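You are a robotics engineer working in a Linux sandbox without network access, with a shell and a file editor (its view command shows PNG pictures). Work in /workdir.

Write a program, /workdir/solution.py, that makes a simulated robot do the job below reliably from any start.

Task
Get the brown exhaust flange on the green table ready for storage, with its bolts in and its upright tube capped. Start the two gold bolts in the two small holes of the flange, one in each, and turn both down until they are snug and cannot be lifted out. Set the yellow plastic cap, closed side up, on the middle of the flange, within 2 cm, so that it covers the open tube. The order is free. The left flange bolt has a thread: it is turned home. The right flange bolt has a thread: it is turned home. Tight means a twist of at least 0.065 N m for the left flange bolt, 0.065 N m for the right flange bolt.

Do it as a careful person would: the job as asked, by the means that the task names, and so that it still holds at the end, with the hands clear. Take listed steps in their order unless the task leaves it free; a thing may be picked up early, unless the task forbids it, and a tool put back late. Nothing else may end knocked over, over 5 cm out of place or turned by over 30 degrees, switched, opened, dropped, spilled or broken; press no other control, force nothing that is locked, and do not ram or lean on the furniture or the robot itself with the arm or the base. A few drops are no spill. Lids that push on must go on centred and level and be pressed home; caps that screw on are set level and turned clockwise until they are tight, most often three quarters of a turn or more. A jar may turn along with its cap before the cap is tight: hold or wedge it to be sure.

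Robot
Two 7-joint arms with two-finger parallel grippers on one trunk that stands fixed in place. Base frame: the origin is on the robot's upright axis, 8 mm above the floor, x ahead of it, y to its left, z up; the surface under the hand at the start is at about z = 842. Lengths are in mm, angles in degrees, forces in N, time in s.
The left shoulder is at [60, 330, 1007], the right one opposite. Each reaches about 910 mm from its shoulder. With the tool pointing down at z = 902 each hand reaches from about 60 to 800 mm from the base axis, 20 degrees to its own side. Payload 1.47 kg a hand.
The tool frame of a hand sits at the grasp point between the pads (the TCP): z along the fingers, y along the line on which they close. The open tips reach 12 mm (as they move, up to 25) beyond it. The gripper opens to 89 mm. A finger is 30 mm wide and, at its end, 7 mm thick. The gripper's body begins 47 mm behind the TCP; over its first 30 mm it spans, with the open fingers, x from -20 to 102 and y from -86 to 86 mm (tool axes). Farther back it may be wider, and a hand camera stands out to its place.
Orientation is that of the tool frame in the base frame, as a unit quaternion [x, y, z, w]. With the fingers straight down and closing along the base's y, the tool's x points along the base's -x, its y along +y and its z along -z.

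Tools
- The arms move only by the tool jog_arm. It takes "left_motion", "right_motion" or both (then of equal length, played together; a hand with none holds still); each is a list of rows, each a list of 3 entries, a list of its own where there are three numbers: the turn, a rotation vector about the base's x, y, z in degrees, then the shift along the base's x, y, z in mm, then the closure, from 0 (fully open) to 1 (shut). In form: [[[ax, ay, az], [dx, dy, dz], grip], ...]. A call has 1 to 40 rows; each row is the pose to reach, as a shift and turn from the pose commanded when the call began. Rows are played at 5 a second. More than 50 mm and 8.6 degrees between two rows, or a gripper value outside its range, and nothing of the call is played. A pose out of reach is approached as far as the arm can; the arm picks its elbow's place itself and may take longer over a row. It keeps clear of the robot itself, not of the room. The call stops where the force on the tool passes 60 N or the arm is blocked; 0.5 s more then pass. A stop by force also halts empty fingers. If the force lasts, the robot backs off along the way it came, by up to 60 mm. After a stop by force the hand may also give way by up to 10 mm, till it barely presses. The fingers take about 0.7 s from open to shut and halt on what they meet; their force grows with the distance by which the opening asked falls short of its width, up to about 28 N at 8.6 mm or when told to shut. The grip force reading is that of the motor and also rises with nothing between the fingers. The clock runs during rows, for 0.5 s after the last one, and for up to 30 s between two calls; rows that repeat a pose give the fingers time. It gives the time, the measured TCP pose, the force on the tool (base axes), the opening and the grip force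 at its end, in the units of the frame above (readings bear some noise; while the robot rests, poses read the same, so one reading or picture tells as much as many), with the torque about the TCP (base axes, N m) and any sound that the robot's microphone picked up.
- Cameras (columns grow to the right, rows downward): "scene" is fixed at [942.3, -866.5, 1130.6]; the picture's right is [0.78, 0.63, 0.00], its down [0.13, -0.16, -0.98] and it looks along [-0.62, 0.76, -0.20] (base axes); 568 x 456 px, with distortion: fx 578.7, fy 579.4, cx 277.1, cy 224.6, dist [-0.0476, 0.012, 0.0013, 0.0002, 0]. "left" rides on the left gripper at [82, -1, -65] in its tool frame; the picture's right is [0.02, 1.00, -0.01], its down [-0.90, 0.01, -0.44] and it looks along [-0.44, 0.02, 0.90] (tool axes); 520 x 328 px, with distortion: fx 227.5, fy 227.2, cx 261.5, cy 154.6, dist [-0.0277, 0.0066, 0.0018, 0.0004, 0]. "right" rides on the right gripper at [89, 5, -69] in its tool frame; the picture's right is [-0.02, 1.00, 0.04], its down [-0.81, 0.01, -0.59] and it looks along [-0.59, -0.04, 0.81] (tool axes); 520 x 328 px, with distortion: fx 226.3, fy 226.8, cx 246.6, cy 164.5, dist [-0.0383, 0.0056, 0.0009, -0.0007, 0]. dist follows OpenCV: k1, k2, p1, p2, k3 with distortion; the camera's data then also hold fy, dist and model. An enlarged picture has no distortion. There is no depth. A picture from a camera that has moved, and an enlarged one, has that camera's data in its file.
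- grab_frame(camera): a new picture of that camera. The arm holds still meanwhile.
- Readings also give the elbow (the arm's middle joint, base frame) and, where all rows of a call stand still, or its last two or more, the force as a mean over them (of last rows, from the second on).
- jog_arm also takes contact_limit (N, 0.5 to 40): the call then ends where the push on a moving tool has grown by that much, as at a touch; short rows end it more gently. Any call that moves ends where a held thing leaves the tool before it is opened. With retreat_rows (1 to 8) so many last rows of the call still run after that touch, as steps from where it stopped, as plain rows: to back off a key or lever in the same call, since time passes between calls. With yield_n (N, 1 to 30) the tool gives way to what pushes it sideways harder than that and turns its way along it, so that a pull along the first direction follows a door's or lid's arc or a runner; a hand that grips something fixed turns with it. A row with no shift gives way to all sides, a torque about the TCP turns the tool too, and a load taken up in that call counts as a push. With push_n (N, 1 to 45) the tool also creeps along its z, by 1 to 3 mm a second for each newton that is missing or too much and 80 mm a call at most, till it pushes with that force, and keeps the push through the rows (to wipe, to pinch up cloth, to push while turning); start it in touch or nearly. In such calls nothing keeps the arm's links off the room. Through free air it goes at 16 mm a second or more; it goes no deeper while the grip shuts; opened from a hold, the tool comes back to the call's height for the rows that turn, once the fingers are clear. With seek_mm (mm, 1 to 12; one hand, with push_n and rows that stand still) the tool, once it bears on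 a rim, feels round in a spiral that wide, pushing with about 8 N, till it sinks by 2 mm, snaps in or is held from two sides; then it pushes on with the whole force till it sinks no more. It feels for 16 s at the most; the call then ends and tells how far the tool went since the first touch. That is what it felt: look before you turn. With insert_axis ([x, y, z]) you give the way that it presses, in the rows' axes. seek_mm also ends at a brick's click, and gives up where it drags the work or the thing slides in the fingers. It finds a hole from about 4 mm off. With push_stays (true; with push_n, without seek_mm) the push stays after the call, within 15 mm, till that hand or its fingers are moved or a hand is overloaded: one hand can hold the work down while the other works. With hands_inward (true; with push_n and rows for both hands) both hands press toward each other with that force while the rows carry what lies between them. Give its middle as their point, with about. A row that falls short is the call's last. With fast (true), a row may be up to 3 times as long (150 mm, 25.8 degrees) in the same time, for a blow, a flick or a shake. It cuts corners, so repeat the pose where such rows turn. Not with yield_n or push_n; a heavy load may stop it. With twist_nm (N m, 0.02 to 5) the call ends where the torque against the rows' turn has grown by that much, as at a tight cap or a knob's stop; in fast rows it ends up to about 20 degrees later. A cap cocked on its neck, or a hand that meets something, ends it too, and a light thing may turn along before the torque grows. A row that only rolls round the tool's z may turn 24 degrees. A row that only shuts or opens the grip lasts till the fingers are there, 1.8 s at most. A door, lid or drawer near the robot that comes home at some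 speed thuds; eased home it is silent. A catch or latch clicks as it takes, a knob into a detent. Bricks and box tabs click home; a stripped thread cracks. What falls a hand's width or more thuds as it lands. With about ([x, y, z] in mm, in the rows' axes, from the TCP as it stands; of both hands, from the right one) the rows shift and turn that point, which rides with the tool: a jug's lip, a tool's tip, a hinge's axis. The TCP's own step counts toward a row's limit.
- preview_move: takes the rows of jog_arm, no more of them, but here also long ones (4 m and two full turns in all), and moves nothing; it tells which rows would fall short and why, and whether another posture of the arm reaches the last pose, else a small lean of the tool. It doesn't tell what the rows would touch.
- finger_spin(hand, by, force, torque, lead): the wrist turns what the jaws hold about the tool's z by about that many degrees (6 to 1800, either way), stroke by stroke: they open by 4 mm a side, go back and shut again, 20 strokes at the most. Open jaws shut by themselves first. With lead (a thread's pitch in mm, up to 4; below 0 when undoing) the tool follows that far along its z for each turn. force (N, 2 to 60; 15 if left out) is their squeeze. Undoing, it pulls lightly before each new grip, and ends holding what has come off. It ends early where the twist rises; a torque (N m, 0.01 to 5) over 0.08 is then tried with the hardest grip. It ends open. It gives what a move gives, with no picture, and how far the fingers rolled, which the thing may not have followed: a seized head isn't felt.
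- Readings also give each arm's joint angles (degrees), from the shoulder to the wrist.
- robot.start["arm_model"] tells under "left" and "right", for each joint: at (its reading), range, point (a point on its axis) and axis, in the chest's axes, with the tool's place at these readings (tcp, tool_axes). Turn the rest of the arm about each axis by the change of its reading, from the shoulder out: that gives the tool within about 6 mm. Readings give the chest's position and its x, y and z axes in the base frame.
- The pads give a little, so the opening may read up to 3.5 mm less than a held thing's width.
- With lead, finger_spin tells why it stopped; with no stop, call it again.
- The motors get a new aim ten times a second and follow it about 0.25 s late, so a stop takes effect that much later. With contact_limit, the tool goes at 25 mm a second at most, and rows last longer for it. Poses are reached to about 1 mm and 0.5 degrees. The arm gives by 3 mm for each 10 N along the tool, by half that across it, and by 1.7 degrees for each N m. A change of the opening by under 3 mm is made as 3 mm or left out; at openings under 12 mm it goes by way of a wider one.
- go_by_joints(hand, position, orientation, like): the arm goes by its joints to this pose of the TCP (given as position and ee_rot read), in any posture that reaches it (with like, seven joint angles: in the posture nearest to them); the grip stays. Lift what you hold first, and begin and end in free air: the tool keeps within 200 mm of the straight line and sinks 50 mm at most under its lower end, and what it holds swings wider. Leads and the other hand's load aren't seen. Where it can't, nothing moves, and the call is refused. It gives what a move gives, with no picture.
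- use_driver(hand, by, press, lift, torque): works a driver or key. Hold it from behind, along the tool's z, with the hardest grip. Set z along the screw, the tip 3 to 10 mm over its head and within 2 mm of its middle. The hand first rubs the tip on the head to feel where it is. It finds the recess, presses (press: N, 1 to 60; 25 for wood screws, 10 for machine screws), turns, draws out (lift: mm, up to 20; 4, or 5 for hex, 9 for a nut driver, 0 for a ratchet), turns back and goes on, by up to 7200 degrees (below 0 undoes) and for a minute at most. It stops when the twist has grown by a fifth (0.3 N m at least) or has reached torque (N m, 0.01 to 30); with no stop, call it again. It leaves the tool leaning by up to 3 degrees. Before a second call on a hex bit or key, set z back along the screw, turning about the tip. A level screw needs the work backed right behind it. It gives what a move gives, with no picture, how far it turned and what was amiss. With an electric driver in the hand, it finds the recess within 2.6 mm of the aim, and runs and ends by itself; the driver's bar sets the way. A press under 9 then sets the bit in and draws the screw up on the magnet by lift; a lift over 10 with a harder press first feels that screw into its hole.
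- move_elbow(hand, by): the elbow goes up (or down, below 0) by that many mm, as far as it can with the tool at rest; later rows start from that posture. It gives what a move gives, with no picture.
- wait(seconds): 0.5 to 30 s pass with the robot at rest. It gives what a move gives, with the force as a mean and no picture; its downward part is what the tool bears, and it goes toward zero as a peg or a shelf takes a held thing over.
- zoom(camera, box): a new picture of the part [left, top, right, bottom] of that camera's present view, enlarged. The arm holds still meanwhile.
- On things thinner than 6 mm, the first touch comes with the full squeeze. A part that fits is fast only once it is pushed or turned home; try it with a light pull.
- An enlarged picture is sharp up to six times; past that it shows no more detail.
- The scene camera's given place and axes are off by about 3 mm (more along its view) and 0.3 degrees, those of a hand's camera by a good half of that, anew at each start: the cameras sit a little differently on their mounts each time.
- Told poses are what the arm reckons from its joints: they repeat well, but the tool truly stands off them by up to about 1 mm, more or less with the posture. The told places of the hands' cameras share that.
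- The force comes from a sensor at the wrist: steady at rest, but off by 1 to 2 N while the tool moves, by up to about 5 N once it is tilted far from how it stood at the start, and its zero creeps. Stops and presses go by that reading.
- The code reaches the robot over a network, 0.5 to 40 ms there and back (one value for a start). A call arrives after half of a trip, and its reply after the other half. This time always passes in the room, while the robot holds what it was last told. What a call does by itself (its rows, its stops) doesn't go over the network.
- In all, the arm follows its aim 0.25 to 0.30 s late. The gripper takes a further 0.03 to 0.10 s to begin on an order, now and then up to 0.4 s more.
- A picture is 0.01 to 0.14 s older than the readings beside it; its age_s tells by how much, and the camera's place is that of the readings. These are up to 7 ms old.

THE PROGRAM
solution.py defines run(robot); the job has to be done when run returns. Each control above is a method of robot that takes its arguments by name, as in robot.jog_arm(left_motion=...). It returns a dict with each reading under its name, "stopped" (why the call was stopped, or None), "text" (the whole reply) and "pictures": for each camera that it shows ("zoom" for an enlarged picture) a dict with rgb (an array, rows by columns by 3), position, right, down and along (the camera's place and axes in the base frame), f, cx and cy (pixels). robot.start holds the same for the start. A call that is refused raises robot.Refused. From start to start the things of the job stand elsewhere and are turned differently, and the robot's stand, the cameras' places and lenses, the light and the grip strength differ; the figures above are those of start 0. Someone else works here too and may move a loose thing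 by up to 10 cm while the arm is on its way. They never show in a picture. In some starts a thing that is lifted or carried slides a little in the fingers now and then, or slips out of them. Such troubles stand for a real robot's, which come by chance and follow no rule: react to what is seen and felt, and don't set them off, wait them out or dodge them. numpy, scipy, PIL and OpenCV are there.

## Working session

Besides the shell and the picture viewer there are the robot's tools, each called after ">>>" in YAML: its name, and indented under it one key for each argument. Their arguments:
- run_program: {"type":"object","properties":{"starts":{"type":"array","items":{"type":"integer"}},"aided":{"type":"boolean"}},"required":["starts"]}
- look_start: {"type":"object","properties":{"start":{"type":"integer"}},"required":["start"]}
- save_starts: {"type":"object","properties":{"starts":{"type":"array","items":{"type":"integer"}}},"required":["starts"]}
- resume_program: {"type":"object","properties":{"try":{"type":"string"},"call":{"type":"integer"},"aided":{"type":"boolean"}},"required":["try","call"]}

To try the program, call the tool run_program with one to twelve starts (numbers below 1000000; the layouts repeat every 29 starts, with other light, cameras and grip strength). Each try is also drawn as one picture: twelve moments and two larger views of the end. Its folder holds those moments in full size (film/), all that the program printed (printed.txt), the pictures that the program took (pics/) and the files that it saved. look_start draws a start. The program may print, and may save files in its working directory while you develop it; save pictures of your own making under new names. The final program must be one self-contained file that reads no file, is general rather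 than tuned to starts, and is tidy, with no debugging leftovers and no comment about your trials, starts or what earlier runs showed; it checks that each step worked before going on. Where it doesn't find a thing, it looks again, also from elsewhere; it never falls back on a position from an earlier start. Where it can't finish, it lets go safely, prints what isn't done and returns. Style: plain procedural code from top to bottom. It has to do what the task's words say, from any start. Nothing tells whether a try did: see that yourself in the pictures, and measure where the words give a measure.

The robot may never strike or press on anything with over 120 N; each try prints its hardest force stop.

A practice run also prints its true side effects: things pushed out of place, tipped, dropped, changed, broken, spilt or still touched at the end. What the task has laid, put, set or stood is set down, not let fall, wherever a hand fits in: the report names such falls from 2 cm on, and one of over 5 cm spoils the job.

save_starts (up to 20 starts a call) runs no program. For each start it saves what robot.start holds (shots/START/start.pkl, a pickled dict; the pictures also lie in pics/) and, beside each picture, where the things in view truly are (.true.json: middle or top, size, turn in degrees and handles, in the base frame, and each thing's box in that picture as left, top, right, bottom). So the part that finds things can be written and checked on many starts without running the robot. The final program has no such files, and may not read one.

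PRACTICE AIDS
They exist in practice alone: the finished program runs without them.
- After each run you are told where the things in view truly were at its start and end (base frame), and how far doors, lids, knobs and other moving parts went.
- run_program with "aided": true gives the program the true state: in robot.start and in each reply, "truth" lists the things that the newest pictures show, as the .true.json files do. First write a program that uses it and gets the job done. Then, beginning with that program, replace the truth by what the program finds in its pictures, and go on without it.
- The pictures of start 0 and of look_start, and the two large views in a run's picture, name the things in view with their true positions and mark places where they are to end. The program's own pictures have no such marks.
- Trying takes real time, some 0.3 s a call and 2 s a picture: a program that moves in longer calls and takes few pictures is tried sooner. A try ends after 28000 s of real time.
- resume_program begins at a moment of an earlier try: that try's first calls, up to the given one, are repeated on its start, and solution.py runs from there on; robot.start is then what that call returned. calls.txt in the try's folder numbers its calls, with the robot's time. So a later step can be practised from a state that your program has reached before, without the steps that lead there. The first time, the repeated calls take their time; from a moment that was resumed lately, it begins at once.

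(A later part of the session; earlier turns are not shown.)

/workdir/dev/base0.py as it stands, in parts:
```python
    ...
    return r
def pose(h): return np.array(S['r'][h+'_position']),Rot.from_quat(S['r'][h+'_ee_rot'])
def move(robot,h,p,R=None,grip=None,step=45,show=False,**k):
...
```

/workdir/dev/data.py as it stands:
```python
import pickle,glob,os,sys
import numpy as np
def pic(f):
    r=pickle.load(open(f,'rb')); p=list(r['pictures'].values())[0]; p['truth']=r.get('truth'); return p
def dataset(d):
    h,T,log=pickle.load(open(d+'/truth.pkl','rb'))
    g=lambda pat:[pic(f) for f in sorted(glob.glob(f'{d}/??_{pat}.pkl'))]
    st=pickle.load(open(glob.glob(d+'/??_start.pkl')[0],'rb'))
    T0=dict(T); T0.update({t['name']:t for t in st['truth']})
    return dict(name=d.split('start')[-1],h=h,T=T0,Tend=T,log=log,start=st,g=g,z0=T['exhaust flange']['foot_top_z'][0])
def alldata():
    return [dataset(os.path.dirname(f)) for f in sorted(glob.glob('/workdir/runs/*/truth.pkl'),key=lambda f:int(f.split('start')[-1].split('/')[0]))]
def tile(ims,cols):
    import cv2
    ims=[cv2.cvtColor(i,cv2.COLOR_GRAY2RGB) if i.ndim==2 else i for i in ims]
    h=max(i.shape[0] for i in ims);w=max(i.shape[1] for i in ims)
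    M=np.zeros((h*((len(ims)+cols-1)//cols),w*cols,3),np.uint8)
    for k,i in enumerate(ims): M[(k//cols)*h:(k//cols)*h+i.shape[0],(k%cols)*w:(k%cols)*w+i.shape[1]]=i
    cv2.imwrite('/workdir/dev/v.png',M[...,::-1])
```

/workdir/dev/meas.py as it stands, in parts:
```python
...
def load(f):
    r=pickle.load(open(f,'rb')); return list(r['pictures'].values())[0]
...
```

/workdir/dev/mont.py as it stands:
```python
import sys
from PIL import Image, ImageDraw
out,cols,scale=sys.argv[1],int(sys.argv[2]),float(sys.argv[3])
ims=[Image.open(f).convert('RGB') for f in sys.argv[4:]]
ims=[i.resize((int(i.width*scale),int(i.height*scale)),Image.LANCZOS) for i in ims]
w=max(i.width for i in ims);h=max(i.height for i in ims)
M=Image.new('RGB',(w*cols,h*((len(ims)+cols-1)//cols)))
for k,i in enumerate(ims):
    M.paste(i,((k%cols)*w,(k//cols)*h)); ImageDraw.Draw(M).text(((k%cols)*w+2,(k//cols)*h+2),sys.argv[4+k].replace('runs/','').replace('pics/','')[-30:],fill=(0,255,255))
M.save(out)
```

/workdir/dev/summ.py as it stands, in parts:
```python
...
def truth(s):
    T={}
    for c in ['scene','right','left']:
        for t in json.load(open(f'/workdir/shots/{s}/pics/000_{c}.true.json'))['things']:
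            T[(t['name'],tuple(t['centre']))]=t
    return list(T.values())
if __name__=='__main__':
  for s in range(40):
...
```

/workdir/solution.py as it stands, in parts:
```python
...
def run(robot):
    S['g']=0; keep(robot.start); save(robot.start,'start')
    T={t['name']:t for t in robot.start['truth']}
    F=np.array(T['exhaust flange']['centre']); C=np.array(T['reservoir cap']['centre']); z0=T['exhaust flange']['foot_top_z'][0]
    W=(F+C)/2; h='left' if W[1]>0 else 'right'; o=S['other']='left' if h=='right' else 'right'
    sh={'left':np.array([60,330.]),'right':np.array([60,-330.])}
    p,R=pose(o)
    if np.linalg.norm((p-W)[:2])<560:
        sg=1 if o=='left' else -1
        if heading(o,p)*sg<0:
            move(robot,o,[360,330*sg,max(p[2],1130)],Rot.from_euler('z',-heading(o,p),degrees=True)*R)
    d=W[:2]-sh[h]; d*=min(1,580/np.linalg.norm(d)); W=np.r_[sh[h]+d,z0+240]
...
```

View /workdir/dev/v.png

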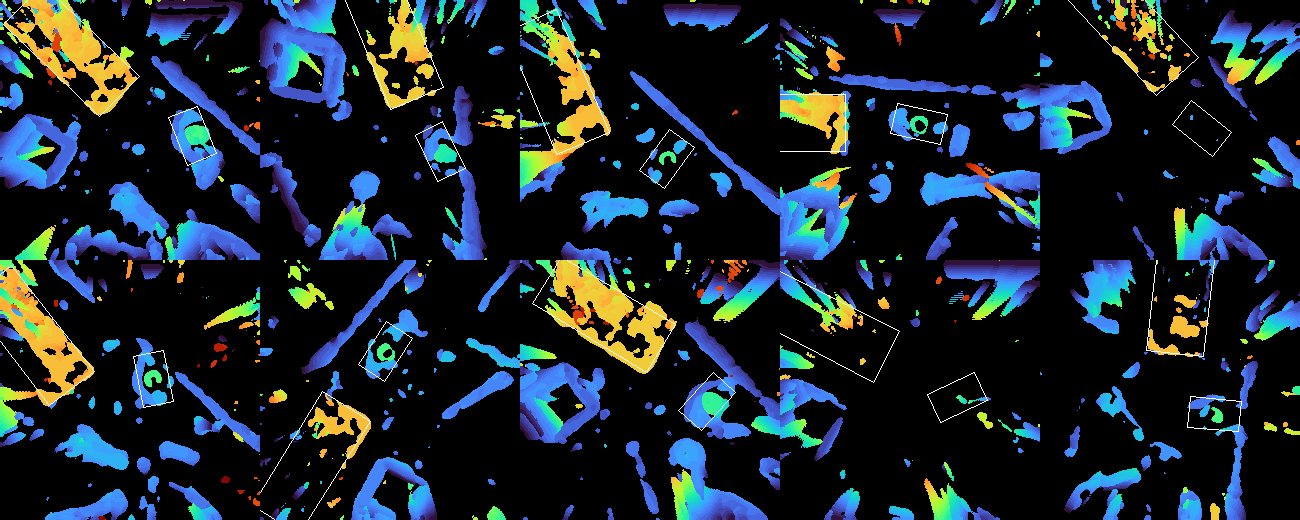

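```bash
cd /workdir
cat > src/10_shapes.py <<'E'
"""Screws both gold bolts into the exhaust flange and sets the yellow cap on its tube."""
import cv2
import numpy as np
from scipy import ndimage
from scipy.optimize import least_squares
from scipy.spatial.transform import Rotation

UP = np.array([0.0, 0.0, 1.0])

# Nominal sizes of the parts in mm. Each part's origin is the middle of its foot.
PLATE_TOP, TUBE_TOP, TUBE_RADIUS, HOLE_OFFSET = 20.0, 55.0, 25.0, 57.0
SHANK_LENGTH, COLLAR_TOP, BOLT_LENGTH, HEAD_WIDTH, PITCH = 15.0, 18.0, 31.0, 17.0, 1.5
CAP_RADIUS, CAP_HEIGHT = 26.0, 16.0
DECK_HALF, DECK_TOP = np.array([190.0, 80.0]), 108.0


# ---------------------------------------------------------------- geometry

def turn(axis, degrees):
    return Rotation.from_euler(axis, degrees, degrees=True).as_matrix()


def turn_by(vector):
    return Rotation.from_rotvec(vector, degrees=True).as_matrix()


def direction(degrees):
    return turn("z", degrees)[:, 0]


def bearing(vector):
    return np.degrees(np.arctan2(vector[1], vector[0]))


def wrap(degrees, period=360):
    return (degrees + period / 2) % period - period / 2


def length(vectors):
    return np.linalg.norm(vectors, axis=-1)


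def unit(vectors):
    return vectors / np.maximum(length(vectors), 1e-9)[..., None]


def place(pose, points):
    """Takes points from the frame of a pose (rotation, position) to the base frame."""
    return np.asarray(points, float) @ pose[0].T + pose[1]


def unplace(pose, points):
    return (np.asarray(points, float) - pose[1]) @ pose[0]


def ring(radius, z, corners=32, x=0.0):
    angles = np.arange(corners) * 2 * np.pi / corners
    return np.stack([x + radius * np.cos(angles), radius * np.sin(angles), np.full(corners, z)], 1)


def oblong(x0, x1, y0, y1, z):
    return np.array([[x0, y0, z], [x1, y0, z], [x1, y1, z], [x0, y1, z]], float)


def plate_outline(z):
    points = np.vstack([ring(46, z), ring(20, z, x=HOLE_OFFSET), ring(20, z, x=-HOLE_OFFSET)])
    return points[cv2.convexHull(points[:, :2].astype(np.float32), returnPoints=False)[:, 0]]


def make_shape(solids, marks, spacing):
    """Samples the edges of convex solids (lower and upper outline) and of outlines drawn on them.

    The upright edges of a round solid carry the normals of their two faces: they
    show only where one face is turned to the eye and the other away from it.
    """
    planes, lines, sharp = [], [], np.zeros((2, 3))
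    for lower, upper in solids:
        sides = unit(np.cross(np.roll(lower, -1, 0) - lower, upper - lower))
        normals = np.vstack([sides, -UP, UP])
        planes.append((normals, (normals * np.vstack([lower, lower[0], upper[0]])).sum(1)))
        for i in range(len(lower)):
            lines.append((lower[i], upper[i], sharp if len(lower) <= 6 else sides[[i - 1, i]]))
    for outline in [outline for solid in solids for outline in solid] + marks:
        lines += [(a, b, sharp) for a, b in zip(outline, np.roll(outline, -1, 0))]
    samples = []
    for a, b, faces in lines:
        count = max(1, round(length(b - a) / spacing))
        samples += [(a + (b - a) * (i + 0.5) / count, unit(b - a), *faces) for i in range(count)]
    samples = np.unique(np.round(samples, 4), axis=0)
    return {"solids": [np.vstack(solid) for solid in solids], "planes": planes,
            "points": samples[:, 0], "tangents": samples[:, 1], "faces": samples[:, 2:]}


def hidden(shape, eye, points):
    """Tells which points the shape hides from the eye, all in the shape's frame."""
    result = np.zeros(len(points), bool)
    for normals, offsets in shape["planes"]:
        slope = (points - eye) @ normals.T
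        crossing = (offsets - 0.15 - normals @ eye) / np.where(slope == 0, 1e-9, slope)
        enter = np.where(slope < 0, crossing, 0).max(1).clip(0, None)
        result |= enter < np.where(slope >= 0, crossing, 1).min(1).clip(None, 1)
    return result


FLANGE = make_shape(
    [(plate_outline(0), plate_outline(PLATE_TOP)),
     (ring(TUBE_RADIUS, PLATE_TOP + 5), ring(TUBE_RADIUS, TUBE_TOP))],
    [ring(21.8, TUBE_TOP, 48), ring(4.7, PLATE_TOP, 24, HOLE_OFFSET), ring(4.7, PLATE_TOP, 24, -HOLE_OFFSET)], 5)
BOLT = make_shape(
    [(ring(4.7, 0.3, 14), ring(4.7, SHANK_LENGTH, 14)),
     (ring(11.9, SHANK_LENGTH), ring(11.9, COLLAR_TOP)),
     (ring(9.8, COLLAR_TOP + 0.5, 6), ring(9.8, BOLT_LENGTH - 1.2, 6)),
     (ring(9.8, BOLT_LENGTH - 1.2, 6), ring(8.65, BOLT_LENGTH, 6))], [], 1.6)
CAP = make_shape([(ring(CAP_RADIUS, 0, 48), ring(CAP_RADIUS, CAP_HEIGHT, 48))], [], 4)
CYLINDER_HEAD = make_shape(
    [tuple(oblong(-DECK_HALF[0], DECK_HALF[0], -DECK_HALF[1], DECK_HALF[1], z) for z in (0, DECK_TOP))], [], 8)


def tip_reach(width):
    """How far the fingertips stand out beyond the TCP; they swing on 55 mm links."""
    return np.sqrt(55.0 ** 2 - (width / 2 - 9) ** 2) - 30


def hand_solids(width):
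    """Fingers, links, body, the box on its back and the wrist, in the tool frame."""
    tip, half = tip_reach(width), width / 2
    solids = [(oblong(-39, 39, -50, 50, -150), oblong(-24, 24, -53, 53, -42)),
              (oblong(-58, -30, -20, 20, -117), oblong(-58, -30, -20, 20, -76)),
              (ring(47, -300, 12), ring(47, -150, 12))]
    for inner, outer, back, front in ((0, 7.5, tip - 40, tip), (4, 15, tip - 55, tip - 10), (0, 43, -80, tip - 50)):
        for y0, y1 in ((half + inner, half + outer), (-half - outer, -half - inner)):
            solids.append((oblong(-16, 16, y0, y1, back), oblong(-16, 16, y0, y1, front)))
    return solids


E
cat > src/20_pictures.py <<'E'
# ---------------------------------------------------------------- pictures

def make_view(picture, tool=None, width=None):
    """Prepares a picture; one from a hand's camera comes with that hand's pose and opening."""
    rgb = np.asarray(picture["rgb"])
    distortion = picture.get("dist")
    view = {"rgb": rgb, "log": cv2.GaussianBlur(np.log(rgb.astype(np.float32) + 12), (0, 0), 0.8),
            "told": (np.stack([picture[axis] for axis in ("right", "down", "along")], 1), np.array(picture["position"])),
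            "focal": np.array([picture["f"], picture.get("fy") or picture["f"]]),
            "centre": np.array([picture["cx"], picture["cy"]]),
            "dist": np.zeros(5) if distortion is None else np.array(distortion),
            "tool": tool, "clear": np.ones(rgb.shape[:2], np.float32)}
    view["pose"] = view["told"]
    if tool is not None:
        rows, columns = np.mgrid[2:rgb.shape[0]:4, 2:rgb.shape[1]:4]
        eye = view["pose"][1]
        far = eye + 300 * rays(view, np.stack([columns.ravel(), rows.ravel()], 1))
        covered = hidden(make_shape(hand_solids(width), [], 500), unplace(tool, eye), unplace(tool, far))
        covered = ndimage.binary_dilation(covered.reshape(rows.shape), iterations=2)
        view["clear"] = cv2.resize(np.float32(~covered), rgb.shape[1::-1], interpolation=cv2.INTER_NEAREST)
    return view


def corrected(view, mount_error):
    """The view with a hand camera's shift and turn on its mount allowed for."""
    if view["tool"] is None:
        return view
    return dict(view, pose=(view["told"][0] @ turn_by(mount_error[3:]), place(view["told"], mount_error[:3])))


def project(view, points):
    seen = unplace(view["pose"], points)
    depth = np.maximum(seen[..., 2], 0.3 * length(seen))
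    x, y = seen[..., 0] / depth, seen[..., 1] / depth
    k1, k2, p1, p2 = view["dist"][:4]
    r2 = x * x + y * y
    gain = 1 + k1 * r2 + k2 * r2 * r2
    bent = np.stack([x * gain + 2 * p1 * x * y + p2 * (r2 + 2 * x * x),
                     y * gain + 2 * p2 * x * y + p1 * (r2 + 2 * y * y)], -1)
    return np.where(seen[..., 2:] > 0, bent * view["focal"] + view["centre"], -99)


def rays(view, pixels):
    flat = ((np.asarray(pixels, float) - view["centre"]) / view["focal"]).reshape(-1, 1, 2)
    flat = cv2.undistortPoints(flat, np.eye(3), view["dist"])[:, 0]
    return unit(np.c_[flat, np.ones(len(flat))]) @ view["pose"][0].T


def on_level(view, pixel, z):
    ray, eye = rays(view, [pixel])[0], view["pose"][1]
    return eye + ray * (z - eye[2]) / min(ray[2], -1e-3)


def pixels_per_mm(view, point):
    return view["focal"][0] / max(unplace(view["pose"], point)[2], 1.0)


def sample(image, pixels):
    pixels = np.asarray(pixels, np.float32)
    values = cv2.remap(image, pixels.reshape(len(pixels), -1, 2), None, cv2.INTER_LINEAR, None, cv2.BORDER_REPLICATE)
    return values.reshape(pixels.shape[:-1] + image.shape[2:])


def in_sight(view, pixels):
    inside = ((pixels > 2) & (pixels < np.array(view["clear"].shape[::-1]) - 3)).all(-1)
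    return inside & (sample(view["clear"], pixels) > 0.99)


def level_grid(middle, half, cell, z):
    """Points of a level square, indexed by x and then y."""
    steps = np.arange(-half, half + 1, cell)
    x, y = np.meshgrid(middle[0] + steps, middle[1] + steps, indexing="ij")
    return np.dstack([x, y, np.full_like(x, z)])


def yellowness(view):
    red, green, blue = np.moveaxis(view["log"], 2, 0)
    return (red + green) / 2 - blue


# ---------------------------------------------------------------- fitting shapes to edges

def visible_edges(view, shape, pose):
    """The shape's edge points that the view shows, their pixels and their normals in the picture."""
    eye = unplace(pose, view["pose"][1])
    facing = np.einsum("nfk,nk->nf", shape["faces"], eye - shape["points"])
    shown = (facing.prod(1) <= 0) & ~hidden(shape, eye, shape["points"])
    pixels = project(view, place(pose, shape["points"]))
    along = unit(project(view, place(pose, shape["points"] + 0.05 * shape["tangents"])) - pixels)
    shown &= in_sight(view, pixels)
    return shape["points"][shown], pixels[shown], along[shown, ::-1] * [1, -1]


def edge_strength(view, pixels, normals, offsets):
    """Contrast across each edge point, less that along it, at offsets along its normal."""
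    spots = pixels[:, None] + normals[:, None] * offsets[:, None]
    across, along = (length(sample(view["log"], spots + step[:, None]) - sample(view["log"], spots - step[:, None]))
                     for step in (normals, normals[:, ::-1] * [1, -1]))
    return np.maximum(across - along, 0)


def edge_support(view, shape, pose):
    """From 0 to 1, how much of the shape's edges the view bears out."""
    _, pixels, normals = visible_edges(view, shape, pose)
    if len(pixels) < 0.15 * len(shape["points"]):
        return 0.0
    slack = max(1.0, 0.25 * pixels_per_mm(view, pose[1]))
    return float(np.tanh(edge_strength(view, pixels, normals, np.linspace(-slack, slack, 5)).max(1) / 0.12).mean())


def match_edges(view, shape, pose, reach):
    """Pairs the shape's edge points with picture edges within reach mm."""
    points, pixels, normals = visible_edges(view, shape, pose)
    if not len(points):
        return points, pixels, normals, np.zeros(0)
    scale = pixels_per_mm(view, pose[1])
    span = reach * scale + 1.5
    offsets = np.linspace(-span, span, 41)
    strength = edge_strength(view, pixels, normals, offsets)
    peaks = strength >= ndimage.maximum_filter1d(strength, 2 * int(20 / span) + 3, axis=1)
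    best = (peaks * np.tanh(strength / 0.3) * np.exp(-(offsets / span) ** 2)).argmax(1)
    weights = np.tanh(strength[np.arange(len(best)), best] / 0.12) * (best > 0) * (best < 40)
    return points, pixels + normals * offsets[best, None], normals, weights / (0.2 * span)


def fit_shape(views, shape, pose, freedom, reaches, mount_error=None):
    """Fits a pose to the edges in the views, and with mount_error the hand camera's mount too.

    freedom holds the expected error of the shift along the base axes, of the turn about
    them and of the size; 0 fixes it. A size goes into the pose's rotation as a factor.
    """
    spread = np.r_[freedom, np.zeros(6) if mount_error is None else [2, 2, 3, 0.2, 0.2, 0.2]]
    free = np.flatnonzero(spread)

    def unpack(steps):
        change = np.zeros(13)
        change[free] = steps * spread[free]
        fitted = ((1 + change[6]) * turn_by(change[3:6]) @ pose[0], pose[1] + change[:3])
        if mount_error is None:
            return fitted, views, None
        return fitted, [corrected(view, mount_error + change[7:]) for view in views], mount_error + change[7:]

    def misses(steps, matches):
        fitted, cameras, _ = unpack(steps)
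        return np.concatenate([((project(view, place(fitted, points)) - targets) * normals).sum(1) * weights
                               for view, (points, targets, normals, weights) in zip(cameras, matches)] + [steps])

    steps = np.zeros(len(free))
    for reach in reaches:
        fitted, cameras, _ = unpack(steps)
        matches = [match_edges(view, shape, fitted, reach) for view in cameras]
        steps = least_squares(misses, steps, args=(matches,), loss="cauchy", max_nfev=10).x
    fitted, _, mount_error = unpack(steps)
    return fitted if mount_error is None else (fitted, mount_error)


def edge_field(views, grid):
    """Edge directions on a level grid as doubled angles, averaged over the views."""
    total, count = 0, 0
    for view in views:
        pixels = project(view, grid)
        flat = cv2.GaussianBlur(sample(view["log"], pixels), (0, 0), 0.7)
        seen = ndimage.binary_erosion(in_sight(view, pixels), iterations=2)
        square = ((cv2.Sobel(flat, -1, 0, 1) + 1j * cv2.Sobel(flat, -1, 1, 0)) ** 2).sum(2)
        total = total + seen * square / (abs(square) + 0.25)
        count = count + seen
    return total / np.maximum(count, 0.4 * len(views))


def outline_response(field, outlines, cell):
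    """How well the edge field follows the outlines when they are laid round each of its cells."""
    marks = make_shape([], outlines, cell)
    half = int(abs(marks["points"][:, :2]).max() / cell) + 2
    kernel = np.zeros((2 * half + 1, 2 * half + 1), complex)
    cells = np.round(marks["points"][:, :2] / cell).astype(int) + half
    np.add.at(kernel, tuple(cells.T), -(marks["tangents"] @ [1, 1j, 0]) ** 2 / len(cells))
    return sum(cv2.filter2D(np.float32(part(field)), -1, np.float32(part(kernel)), borderType=cv2.BORDER_CONSTANT)
               for part in (np.real, np.imag))


def search_flange(views, middle, half, table_heights):
    """The likeliest pose of the flange round middle, and its score."""
    best, cell = (None, 0.0), 3
    outlines = [plate_outline(0), ring(4.7, 0, 16, HOLE_OFFSET), ring(4.7, 0, 16, -HOLE_OFFSET)]
    for table in table_heights:
        grid = level_grid(middle, half, cell, table)
        plate = edge_field(views, grid + PLATE_TOP * UP)
        tube = outline_response(edge_field(views, grid + TUBE_TOP * UP), [ring(22, 0)], cell)
        for yaw in range(0, 180, 6):
            score = 0.7 * outline_response(plate, [line @ turn("z", yaw).T for line in outlines], cell) + 0.3 * tube
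            spot = np.unravel_index(score.argmax(), score.shape)
            if score[spot] > best[1]:
                best = ((turn("z", yaw), grid[spot]), float(score[spot]))
    return best


E
cat > dev/build.sh <<'E'
cd /workdir; cat src/*.py > dev/lib.py
E
cat > dev/t_fl.py <<'E'
from data import *
from lib import *
import time
def hv(p,w=88.8):
    # tool pose from the camera pose and the mount
    M=np.stack([p[a] for a in('right','down','along')],1); R=M@MOUNT[0].T
    v=make_view(p,(R,p['position']-R@MOUNT[1]),w); v['truth']=p.get('truth'); return v
def tool(st,h): return Rotation.from_quat(st[h+'_ee_rot']).as_matrix(),np.array(st[h+'_position'])
def setmount(D):
    global MOUNT
    st=D['start'];h=D['h'];T=tool(st,h);v=make_view(st['pictures'][h]); MOUNT=(T[0].T@v['pose'][0],unplace(T,v['pose'][1]))
def overlay(v,shape,pose,im=None):
    im=v['rgb'].copy() if im is None else im
    for u in visible_edges(v,shape,pose)[1]: cv2.circle(im,(int(u[0]*16),int(u[1]*16)),10,(0,255,0),-1,cv2.LINE_AA,4)
    return im
if __name__=='__main__':
  ims=[];cal={}
  for D in alldata():
    setmount(D); st=D['start']; F=D['T']['exhaust flange']; c=np.r_[F['centre'][:2],D['z0']]
    err=lambda p:np.r_[p[1]-c,wrap(bearing(p[0][:,0])-F['yaw'],180)].round(1)
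    t=time.time()
    V0=[make_view(st['pictures']['scene'])]+[make_view(st['pictures'][h],tool(st,h),88.8) for h in('left','right')]
    p0,s0=search_flange(V0,D['T']['reservoir cap']['centre'],480,[840,848,856])
    V=[hv(p) for p in D['g']('sv')]
    p,s=search_flange(V,V[0]['tool'][1],330,[838,848,858]); e1=err(p)
    p,me=fit_shape(V,FLANGE,p,[9,9,9,0,0,9,0],[5,4,3,2,1,1],np.zeros(6)); e2=err(p); me0=me
    Z=[hv(p) for p in D['g']('fl_F')]
    p,me=fit_shape(Z,FLANGE,p,[9,9,9,0,0,9,.03],[3,2,1,.5,.3,.3],me)
    print(D['name'],round(s0,2),err(p0),round(s,2),e2,err(p),'sc',length(p[0][0]).round(4),me0.round(1),me.round(2),[round(edge_support(corrected(z,me),FLANGE,p),2) for z in Z],round(time.time()-t))
    cal[D['name']]=(p,me)
    ims.append(overlay(corrected(Z[1],me),FLANGE,p)[:,60:460])
  pickle.dump(cal,open('/workdir/dev/cal.pkl','wb'))
  tile(ims[:7]+[np.uint8(V[0]['rgb']+(1-V[0]['clear'][...,None])*[0,0,50])[:,60:460]],4)
E
sh dev/build.sh; python3 dev/t_fl.py
```

```text
1 0.54 [-2.  0.  2.  2.] 0.71 [-1.4 -0.5 -2.6  0.6] [  0.3  -1.6 -10.7  -5.6] sc 1.0269 [ 0.3 -0.2  1.9  0.   0.   0. ] [10.93 -2.81  2.13 -0.43 -3.6   5.12] [0.87, 0.91, 0.93, 0.92] 3
4 0.5 [-1. -2. -1. -2.] 0.61 [ 0.8 -0.2  1.6 -0.1] [  0.6  -0.1 -36.6  -0.4] sc 0.7558 [1.7 4.  0.7 0.1 0.1 0. ] [-1.600e-01 -3.724e+01  9.833e+01  4.000e-02 -8.000e-02  4.000e-02] [0.86, 0.93, 0.86, 0.8] 3
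5 0.43 [  4. -11.  -1.   0.] 0.67 [0.6 0.6 1.4 0.1] [   2.5    1.  -100.8    0.2] sc 1.0299 [-0.5  1.4 -1.6  0.1  0.2  0. ] [ 6.620e+00 -4.911e+01  7.771e+01 -6.000e-02  2.300e-01 -5.000e-02] [0.79, 0.82, 0.91, 0.74] 3
7 0.6 [ 0. -1.  0.  0.] 0.67 [ -0.4  -1.1 -49.7  -0.3] [-0.6 -0.9 60.8 -0.1] sc 1.0027 [ -0.9 -26.4  41.4   0.1   0.   -0.2] [ -0.5   36.46 -49.92  -0.06   0.09  -0.2 ] [0.92, 0.9, 0.85, 0.88] 3
12 0.5 [-2. -4.  7. -3.] 0.64 [ 0.  -0.6 -0.9 -0.3] [   0.2   -0.7 -106.6    4.7] sc 1.2276 [ 2.  -0.4  0.3 -0.2  0.1  0. ] [ -9.55 -41.64  29.56  -0.21   2.79  -4.21] [0.89, 0.92, 0.88, 0.86] 3
13 0.49 [ 1. -3. -8.  1.] 0.76 [-0.7 -0.3 -1.9  0.2] [-0.6 -0.4 15.6  0.3] sc 0.8949 [-0.5  1.  -1.4  0.2  0.   0. ] [-2.15  1.86 13.61  0.05  0.07  0.13] [0.88, 0.9, 0.92, 0.87] 3
21 0.72 [ 0. -4. -5.  3.] 0.69 [ 0.3 -0.3 -5.4  0.1] [-1.3000e+00 -3.0000e+00 -1.1665e+03  4.0000e-01] sc 9.1387 [-0.7 -1.5  0.3 -0.   0.1  0.2] [-3.20700e+01 -1.78540e+02 -1.24585e+03 -7.00000e-02  2.10000e-01
  8.00000e-02] [0.78, 0.87, 0.91, 0.8] 3
23 0.64 [-2.  1.  0.  0.] 0.74 [ 0.4  0.4 -0.3 -0.5] [  0.2  -0.  -58.5  -0.6] sc 1.0101 [ 0.6  0.1  0.6 -0.3 -0.   0. ] [  1.14 -29.45  47.97  -0.11  -0.19   0.11] [0.84, 0.91, 0.92, 0.82] 3
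24 0.56 [-2. -3.  1. -1.] 0.53 [ 1.4  1.  -0.5 -0.3] [   7.     3.3 -122.     0.2] sc 1.5743 [ 2.3  0.1 -0.1 -0.2  0.4  0.1] [  2.7  -23.74 -50.89  -0.09   0.43  -0.09] [0.81, 0.83, 0.87, 0.83] 3
25 0.56 [-6. -5.  1. -1.] 0.67 [ 0.6 -0.2 -0.9  0.1] [ 0.3 -0.3 -5.4 -9.6] sc 1.0463 [ 2.3 -0.6 -1.8 -0.1 -0.  -0. ] [17.91 -0.28 -7.82 -0.15 -4.64  8.77] [0.8, 0.88, 0.86, 0.81] 3
```

View /workdir/dev/v.png

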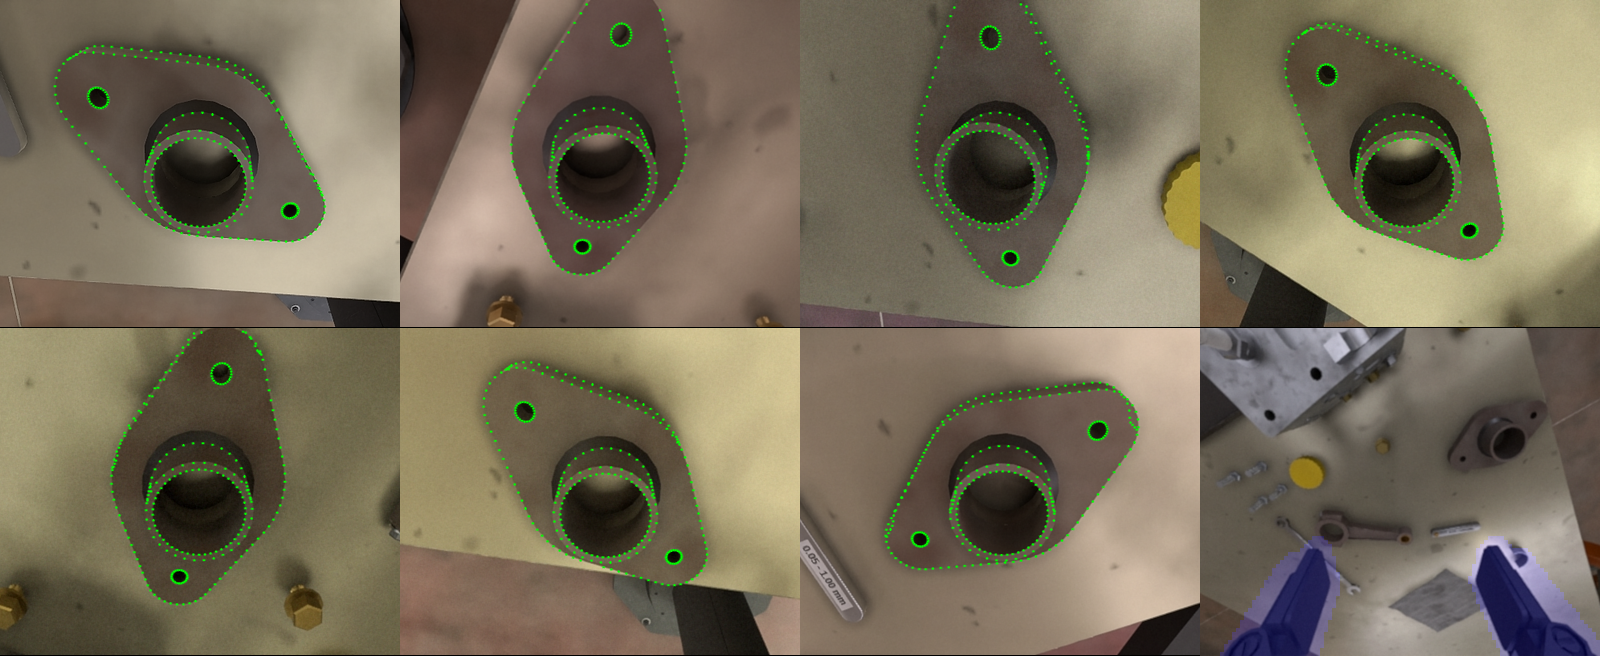

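```bash
cd /workdir && python3 - <<'E'
s=open('src/20_pictures.py').read()
a=s.index("    def misses(steps, matches):"); b=s.index("    fitted, _, mount_error = unpack(steps)")
s=s[:a]+'''    def misses(steps, matches):
        fitted, cameras, _ = unpack(steps)
        return np.concatenate([((project(view, place(fitted, points)) - targets) * normals).sum(1) * weights
                               for view, (points, targets, normals, weights) in zip(cameras, matches)])

    steps, identity = np.zeros(len(free)), np.eye(len(free))
    for reach in reaches:
        fitted, cameras, _ = unpack(steps)
        matches = [match_edges(view, shape, fitted, reach) for view in cameras]
        miss = misses(steps, matches)
        slopes = np.stack([misses(steps + 0.01 * nudge, matches) - miss for nudge in identity], 1) / 0.01
        change = np.zeros(len(free))
        for softness in (9, 4, 2, 1, 1):
            trusted = slopes.T * 0.2 / (1 + (miss + slopes @ change) ** 2 / softness)
            change = -np.linalg.solve(trusted @ slopes + identity, trusted @ miss + steps)
        steps += change
'''+s[b:]
open('src/20_pictures.py','w').write(s)
s=open('src/10_shapes.py').read()
s=s.replace("from scipy.optimize import least_squares\n","").replace("     (ring(TUBE_RADIUS, PLATE_TOP + 5), ring(TUBE_RADIUS, TUBE_TOP))],","     (ring(TUBE_RADIUS + 4.5, PLATE_TOP), ring(TUBE_RADIUS, PLATE_TOP + 5)),\n     (ring(TUBE_RADIUS, PLATE_TOP + 5), ring(TUBE_RADIUS, TUBE_TOP))],")
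open('src/10_shapes.py','w').write(s)
s=open('dev/t_fl.py').read()
s=s.replace("p,me=fit_shape(Z,FLANGE,p,[9,9,9,0,0,9,.03]","p,me=fit_shape(Z+V,FLANGE,p,[9,9,9,0,0,9,.02]").replace("    cal[D['name']]=(p,me)","""    cal[D['name']]=(p,me)
    for z in Z: resid(corrected(z,me),FLANGE,p,RES)""").replace("if __name__=='__main__':","""def resid(v,shape,p,RES,reach=1.2):
    pts,tg,n,w=match_edges(v,shape,p,reach); u=project(v,place(p,pts)); d=((tg-u)*n).sum(1)
    for q,dd,nn,uu,ww in zip(pts,d,n,u,w/w.max()):
        c=np.array([np.sign(q[0])*57,0,0]) if abs(length(abs(q[:2])-[57,0])-4.7)<.3 else np.zeros(3)
        rad=unit((q-c)*[1,1,0]); r=length((q-c)[:2])
        key=(round(min(r,40)),round(float(q[2]),1))
        if ww>.5: RES.setdefault(key,[]).append([dd,(project(v,place(p,q+rad*.1))-uu)@nn*10,(project(v,place(p,q+UP*.1))-uu)@nn*10])
def report(RES,n=150):
    for k,a in sorted(RES.items()):
        a=np.array(a)
        if len(a)>n:
            from scipy.optimize import least_squares
            print(k,len(a),'dr,dz',least_squares(lambda x:a[:,1:]@x-a[:,0],[0,0],loss='cauchy',f_scale=.5).x.round(2),end='; ')
RES={}
if __name__=='__main__':""")+"  report(RES)\n"
open('dev/t_fl.py','w').write(s)
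E
echo "np.set_printoptions(suppress=True,linewidth=200)" >> dev/data.py; sh dev/build.sh; python3 dev/t_fl.py
```

```text
1 0.54 [-2.  0.  2.  2.] 0.71 [-1.4 -0.5 -1.9  0.6] [-0.6 -0.2 -2.9  0.4] sc 1.0024 [0.5 0.3 1.4 0.  0.  0. ] [ 0.08 -0.61  1.41 -0.08 -0.    0.25] [0.87, 0.92, 0.93, 0.92] 3
4 0.5 [-1. -2. -1. -2.] 0.61 [ 0.8 -0.3 -1.3 -0.1] [ 0.7 -0.3 -2.  -0.3] sc 1.0022 [1.5 2.  3.2 0.  0.1 0. ] [-0.09  1.25  4.1  -0.    0.28  0.04] [0.87, 0.92, 0.9, 0.84] 3
5 0.43 [  4. -11.  -1.   0.] 0.67 [ 0.6  0.5 -0.2  0.1] [ 0.7  0.   0.9 -0.2] sc 0.9971 [-0.   0.4 -0.1  0.   0.1  0.1] [-0.8   0.16 -0.67 -0.05  0.13  0.38] [0.8, 0.83, 0.92, 0.75] 3
7 0.6 [ 0. -1.  0.  0.] 0.67 [-0.4 -1.1 -1.7 -0.5] [-0.5 -1.  -2.  -0.3] sc 1.0045 [-0.5  0.8  2.   0.  -0.  -0. ] [-1.58  0.88  1.13 -0.    0.15  0.  ] [0.92, 0.9, 0.86, 0.88] 3
12 0.5 [-2. -4.  7. -3.] 0.64 [ 0.  -0.6 -0.7 -0.3] [ 0.1 -0.6 -2.8 -0.4] sc 1.0025 [ 2.   0.1  0.3 -0.2  0.1  0. ] [ 0.83 -0.9   2.22 -0.13  0.21  0.19] [0.89, 0.93, 0.9, 0.87] 3
13 0.49 [ 1. -3. -8.  1.] 0.76 [-0.7 -0.3 -2.4  0.3] [-0.6 -0.5  0.2  0.3] sc 0.9991 [-0.4  0.1 -0.9  0.1  0.   0. ] [-1.18 -0.06 -1.95 -0.06  0.12  0.15] [0.89, 0.9, 0.92, 0.88] 3
21 0.72 [ 0. -4. -5.  3.] 0.69 [ 0.3 -0.5 -4.3  0.2] [ 0.  -0.3 -4.2  0.2] sc 1.004 [-0.4 -0.8 -0.5  0.   0.1  0.1] [-1.64 -1.92 -1.04 -0.2   0.25  0.25] [0.83, 0.91, 0.93, 0.85] 3
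23 0.64 [-2.  1.  0.  0.] 0.74 [ 0.3  0.3 -0.5 -0.5] [ 0.2  0.1 -1.1 -0.4] sc 0.9999 [ 0.5  0.3  0.7 -0.3 -0.  -0. ] [ 0.16 -0.35  1.89 -0.29  0.02 -0.  ] [0.85, 0.92, 0.92, 0.83] 3
24 0.56 [-2. -3.  1. -1.] 0.53 [ 1.5  1.  -1.  -0.3] [0.8 0.7 0.5 0.1] sc 0.998 [ 2.8  0.3  0.4 -0.1  0.3  0.1] [ 1.6   0.43  0.02 -0.17  0.49  0.04] [0.84, 0.89, 0.9, 0.86] 3
25 0.56 [-6. -5.  1. -1.] 0.67 [ 0.5 -0.2 -1.3  0.1] [ 0.4 -0.4 -0.5  0.3] sc 1.0038 [ 1.9 -0.6 -1.3 -0.   0.  -0. ] [ 1.04 -0.24 -1.41  0.    0.1   0.08] [0.81, 0.89, 0.86, 0.82] 3
(5, 20.0) 1911 dr,dz [0.07 0.3 ]; (22, 55.0) 1876 dr,dz [-0.06  0.14]; (25, 25.0) 518 dr,dz [0.62 0.88]; (25, 55.0) 1065 dr,dz [0.5  0.06]; (29, 20.0) 741 dr,dz [0.29 0.21]; (40, 0.0) 945 dr,dz [-0.06  0.75]; (40, 20.0) 2794 dr,dz [-0.05  0.13]; 
```

```bash
cd /workdir && sed -i 's/= 20.0, 55.0, 25.0, 57.0/= 20.0, 55.0, 25.5, 57.0/; s/PLATE_TOP + 5)/PLATE_TOP + 5.5)/g; s/(plate_outline(0), plate_outline(PLATE_TOP))/(plate_outline(0.5), plate_outline(PLATE_TOP))/' src/10_shapes.py && cat > src/30_search.py <<'E'
def disc_mean(values, inner, outer):
    x, y = np.mgrid[-int(outer):int(outer) + 1, -int(outer):int(outer) + 1]
    kernel = np.float32((np.hypot(x, y) >= inner) & (np.hypot(x, y) <= outer))
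    return cv2.filter2D(np.float32(values), -1, kernel / kernel.sum())


def search_yellow(views, middle, half, z, radius):
    """Spots of that radius at level z that are yellower than all round them, the strongest first."""
    cell = 2
    grid = level_grid(middle, half, cell, z)
    around = np.round(ring((radius + 16) / cell, 0, 12)[:, :2]).astype(int)
    total, count = 0, 0
    for view in views:
        pixels = project(view, grid)
        yellow, colour = sample(yellowness(view), pixels), sample(view["log"], pixels)
        pure = yellow - np.maximum(abs(colour[..., 0] - colour[..., 1] - 0.2) - 0.25, 0) * 2
        beside = np.sort([np.roll(yellow, tuple(shift), (0, 1)) for shift in around], 0)[-4]
        seen = disc_mean(in_sight(view, pixels), 0, radius / cell) > 0.9
        total = total + seen * np.clip(disc_mean(pure, 0, 0.85 * radius / cell) - beside, 0, None)
        count = count + seen
    score = total / np.maximum(count, min(2, len(views)))
    peaks = np.argwhere((score == ndimage.maximum_filter(score, int(2 * radius / cell) + 1)) & (score > 0.1))
    return sorted(((grid[tuple(peak)], float(score[tuple(peak)])) for peak in peaks), key=lambda spot: -spot[1])


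def search_cylinder_head(views, middle, table):
    """Finds the cylinder head by its deck: an oblong whose marks coincide in all views at that height."""
    cell = 3
    grid = level_grid(middle, 690, cell, table + DECK_TOP)
    total, squares, count = 0, 0, 0
    for view in views:
        pixels = project(view, grid)
        flat = sample(view["log"].mean(2), pixels)
        seen = ndimage.binary_erosion(in_sight(view, pixels), iterations=2) & (length(grid - view["pose"][1]) < 520)
        marks = seen * np.tanh((cv2.GaussianBlur(flat, (0, 0), 0.7) - cv2.GaussianBlur(flat, (0, 0), 2)) / 0.05)
        total, squares, count = total + marks, squares + marks ** 2, count + seen
    agreement = disc_mean(total ** 2 - squares, 0, 4) / (disc_mean((squares + 0.03 * count) * (count - 1), 0, 4) + 0.3)
    evidence = np.float32(np.clip(agreement, 0, 0.7) - 0.25 * (count > 1))
    field = edge_field(views, grid)
    best = (None, 0.0)
    for yaw in range(0, 180, 3):
        corners = oblong(-DECK_HALF[0], DECK_HALF[0], -DECK_HALF[1], DECK_HALF[1], 0) @ turn("z", yaw).T
        half = int(length(DECK_HALF) / cell) + 1
        kernel = cv2.fillConvexPoly(np.zeros((2 * half + 1,) * 2, np.float32), np.int32(corners[:, 1::-1] / cell + half + 0.5), 1)
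        score = cv2.filter2D(evidence, -1, kernel / kernel.sum()) + outline_response(field, [corners], cell)
        spot = np.unravel_index(score.argmax(), score.shape)
        if score[spot] > best[1]:
            best = ((turn("z", yaw), grid[spot] - DECK_TOP * UP), float(score[spot]))
    return best


def search_clutter(views, middle, table):
    """Places at table level that no two views show as bare table."""
    grid = level_grid(middle, 480, 2, table + 4)
    bare, count = 0, 0
    for view in views:
        pixels = project(view, grid)
        flat, seen = sample(view["log"], pixels), in_sight(view, pixels)
        if not seen.any():
            continue
        tones = np.dstack([flat[..., 0] - flat[..., 2], flat[..., 1] - flat[..., 2], flat.mean(2)])
        tones = cv2.GaussianBlur(tones, (0, 0), 0.8)
        near = seen & (length(grid - middle) < np.percentile(length(grid - middle)[seen], 12))
        usual = np.median(tones[near & (tones[..., 1] >= np.median(tones[near, 1]))], 0)
        rough = np.hypot(*np.gradient(tones[..., 2])) > 0.07
        off = tones - usual
        bare = bare + (seen & ~rough & (off[..., 1] > -0.14) & (off[..., 1] < 0.3) & (off[..., 2] > -0.9))
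        count = count + seen
    return grid[ndimage.binary_opening(bare < np.clip(count - 1, 1, 2), iterations=1)]


E
sh dev/build.sh; cat > dev/t_s.py <<'E'
from t_fl import *
import t_fl
cal=pickle.load(open('/workdir/dev/cal.pkl','rb')); ims=[]; HS={}
for D in alldata():
    setmount(D); p,me=cal[D['name']]; z0=p[1][2]; T=D['T']; t=time.time()
    V=[corrected(t_fl.hv(q),me) for q in D['g']('sv')]; c=V[0]['tool'][1]*[1,1,0]+z0*UP
    def lab(q):
        for n in ('left flange bolt','right flange bolt','reservoir cap'):
            d=length(q[:2]-T[n]['centre'][:2])
            if d<(30 if 'cap' in n else 15): return f'{n[:2]}({d:.0f})'
        return 'x'
    b=search_yellow(V,c,400,z0+22,10); k=search_yellow(V,c,400,z0+14,26); k0=search_yellow([make_view(D['start']['pictures']['scene'])],c,600,862,26)
    H,s=search_cylinder_head(V,c,z0); Ht=T['cylinder head']
    print(D['name'],' '.join(f'{lab(q)}{s:.2f}' for q,s in b[:7]),'|',' '.join(f'{lab(q)}{s:.2f}' for q,s in k[:2]),'|',' '.join(f'{lab(q)}{s:.2f}' for q,s in k0[:2]),'| H',round(s,2),((H[1]-Ht['centre'])@turn('z',Ht['yaw']))[:2].round(),wrap(bearing(H[0][:,0])-Ht['yaw'],180).round(),round(time.time()-t,1))
    G=level_grid(c,480,3,z0+DECK_TOP); G0=level_grid(c,480,3,z0+4)
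    def avg(G): return np.uint8(sum(sample(np.float32(v['rgb']),project(v,G))*in_sight(v,project(v,G))[...,None] for v in V)/np.maximum(1,sum(in_sight(v,project(v,G))*1 for v in V))[...,None])
    im=avg(G0); m=(abs(unplace(H,G)[...,:2])<DECK_HALF+25).all(2)
    cl=search_clutter(V,c,z0); M=np.zeros(m.shape,bool); M[tuple(np.int32((cl-c)[:,:2]/3+160.5).T)]=1
    im[m]=avg(G)[m]; im[M&~ndimage.binary_erosion(M)&~m]=(255,0,255)
    cv2.polylines(im,[np.int32((place(H,oblong(-DECK_HALF[0],DECK_HALF[0],-DECK_HALF[1],DECK_HALF[1],0))-c)[:,1::-1]/3+160.5)],True,(0,255,0))
    ims.append(im)
tile(ims,5)
E
python3 dev/t_s.py
```

```text
1 x0.58 le(3)0.53 ri(3)0.42 x0.28 re(2)0.25 x0.21 x0.16 | re(10)1.08 le(4)0.18 | re(11)1.42 x0.30 | H 0.55 [ 9. -3.] -1.0 2.1
4 x0.56 le(5)0.45 ri(0)0.38 x0.22 re(5)0.20 re(28)0.14 x0.13 | re(1)1.13 le(0)0.15 | x0.99 ri(5)0.21 | H 0.45 [10. -3.] -1.0 2.0
5 x0.46 le(3)0.45 ri(3)0.43 re(1)0.32 x0.20 x0.16 x0.12 | re(1)1.00 ri(5)0.16 | re(28)0.97 re(13)0.92 | H 0.61 [11.  5.] 1.0 2.0
7 x0.75 le(3)0.47 ri(4)0.42 x0.40 re(3)0.29 x0.23 re(29)0.17 | re(7)1.43 le(8)0.16 | re(27)0.97 ri(6)0.18 | H 0.32 [6. 6.] -0.0 2.0
12 x0.56 le(3)0.48 ri(1)0.40 re(1)0.26 x0.24 x0.12 x0.11 | re(1)0.98 le(8)0.16 | re(16)1.07 x0.34 | H 0.52 [ 9. -5.] 0.0 2.0
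13 x0.66 re(2)0.47 le(2)0.43 ri(3)0.40 x0.24 x0.15 x0.12 | re(0)1.37 le(4)0.15 | re(21)1.29 x0.25 | H 0.46 [9. 1.] -2.0 2.1
21 x0.57 le(4)0.51 ri(0)0.42 re(0)0.24 x0.24 x0.16 x0.12 | re(3)0.98 le(7)0.18 | re(23)0.98 x0.29 | H 0.44 [ 7. -5.] -1.0 2.1
23 x0.50 le(5)0.40 ri(1)0.35 x0.18 re(2)0.14 x0.14 x0.12 | re(7)0.78 x0.13 | x0.92 x0.20 | H 0.61 [ 9. -4.] 1.0 2.1
24 x0.47 ri(1)0.37 le(2)0.36 x0.23 re(6)0.19 | re(3)1.15 ri(6)0.10 | re(5)1.23 x1.18 | H 0.5 [11. -1.] -3.0 2.1
25 x0.52 le(5)0.43 ri(1)0.36 x0.23 re(2)0.20 x0.15 x0.11 | re(2)1.08 le(3)0.15 | re(2)1.26 x0.23 | H 0.4 [10. -5.] 0.0 2.0
```

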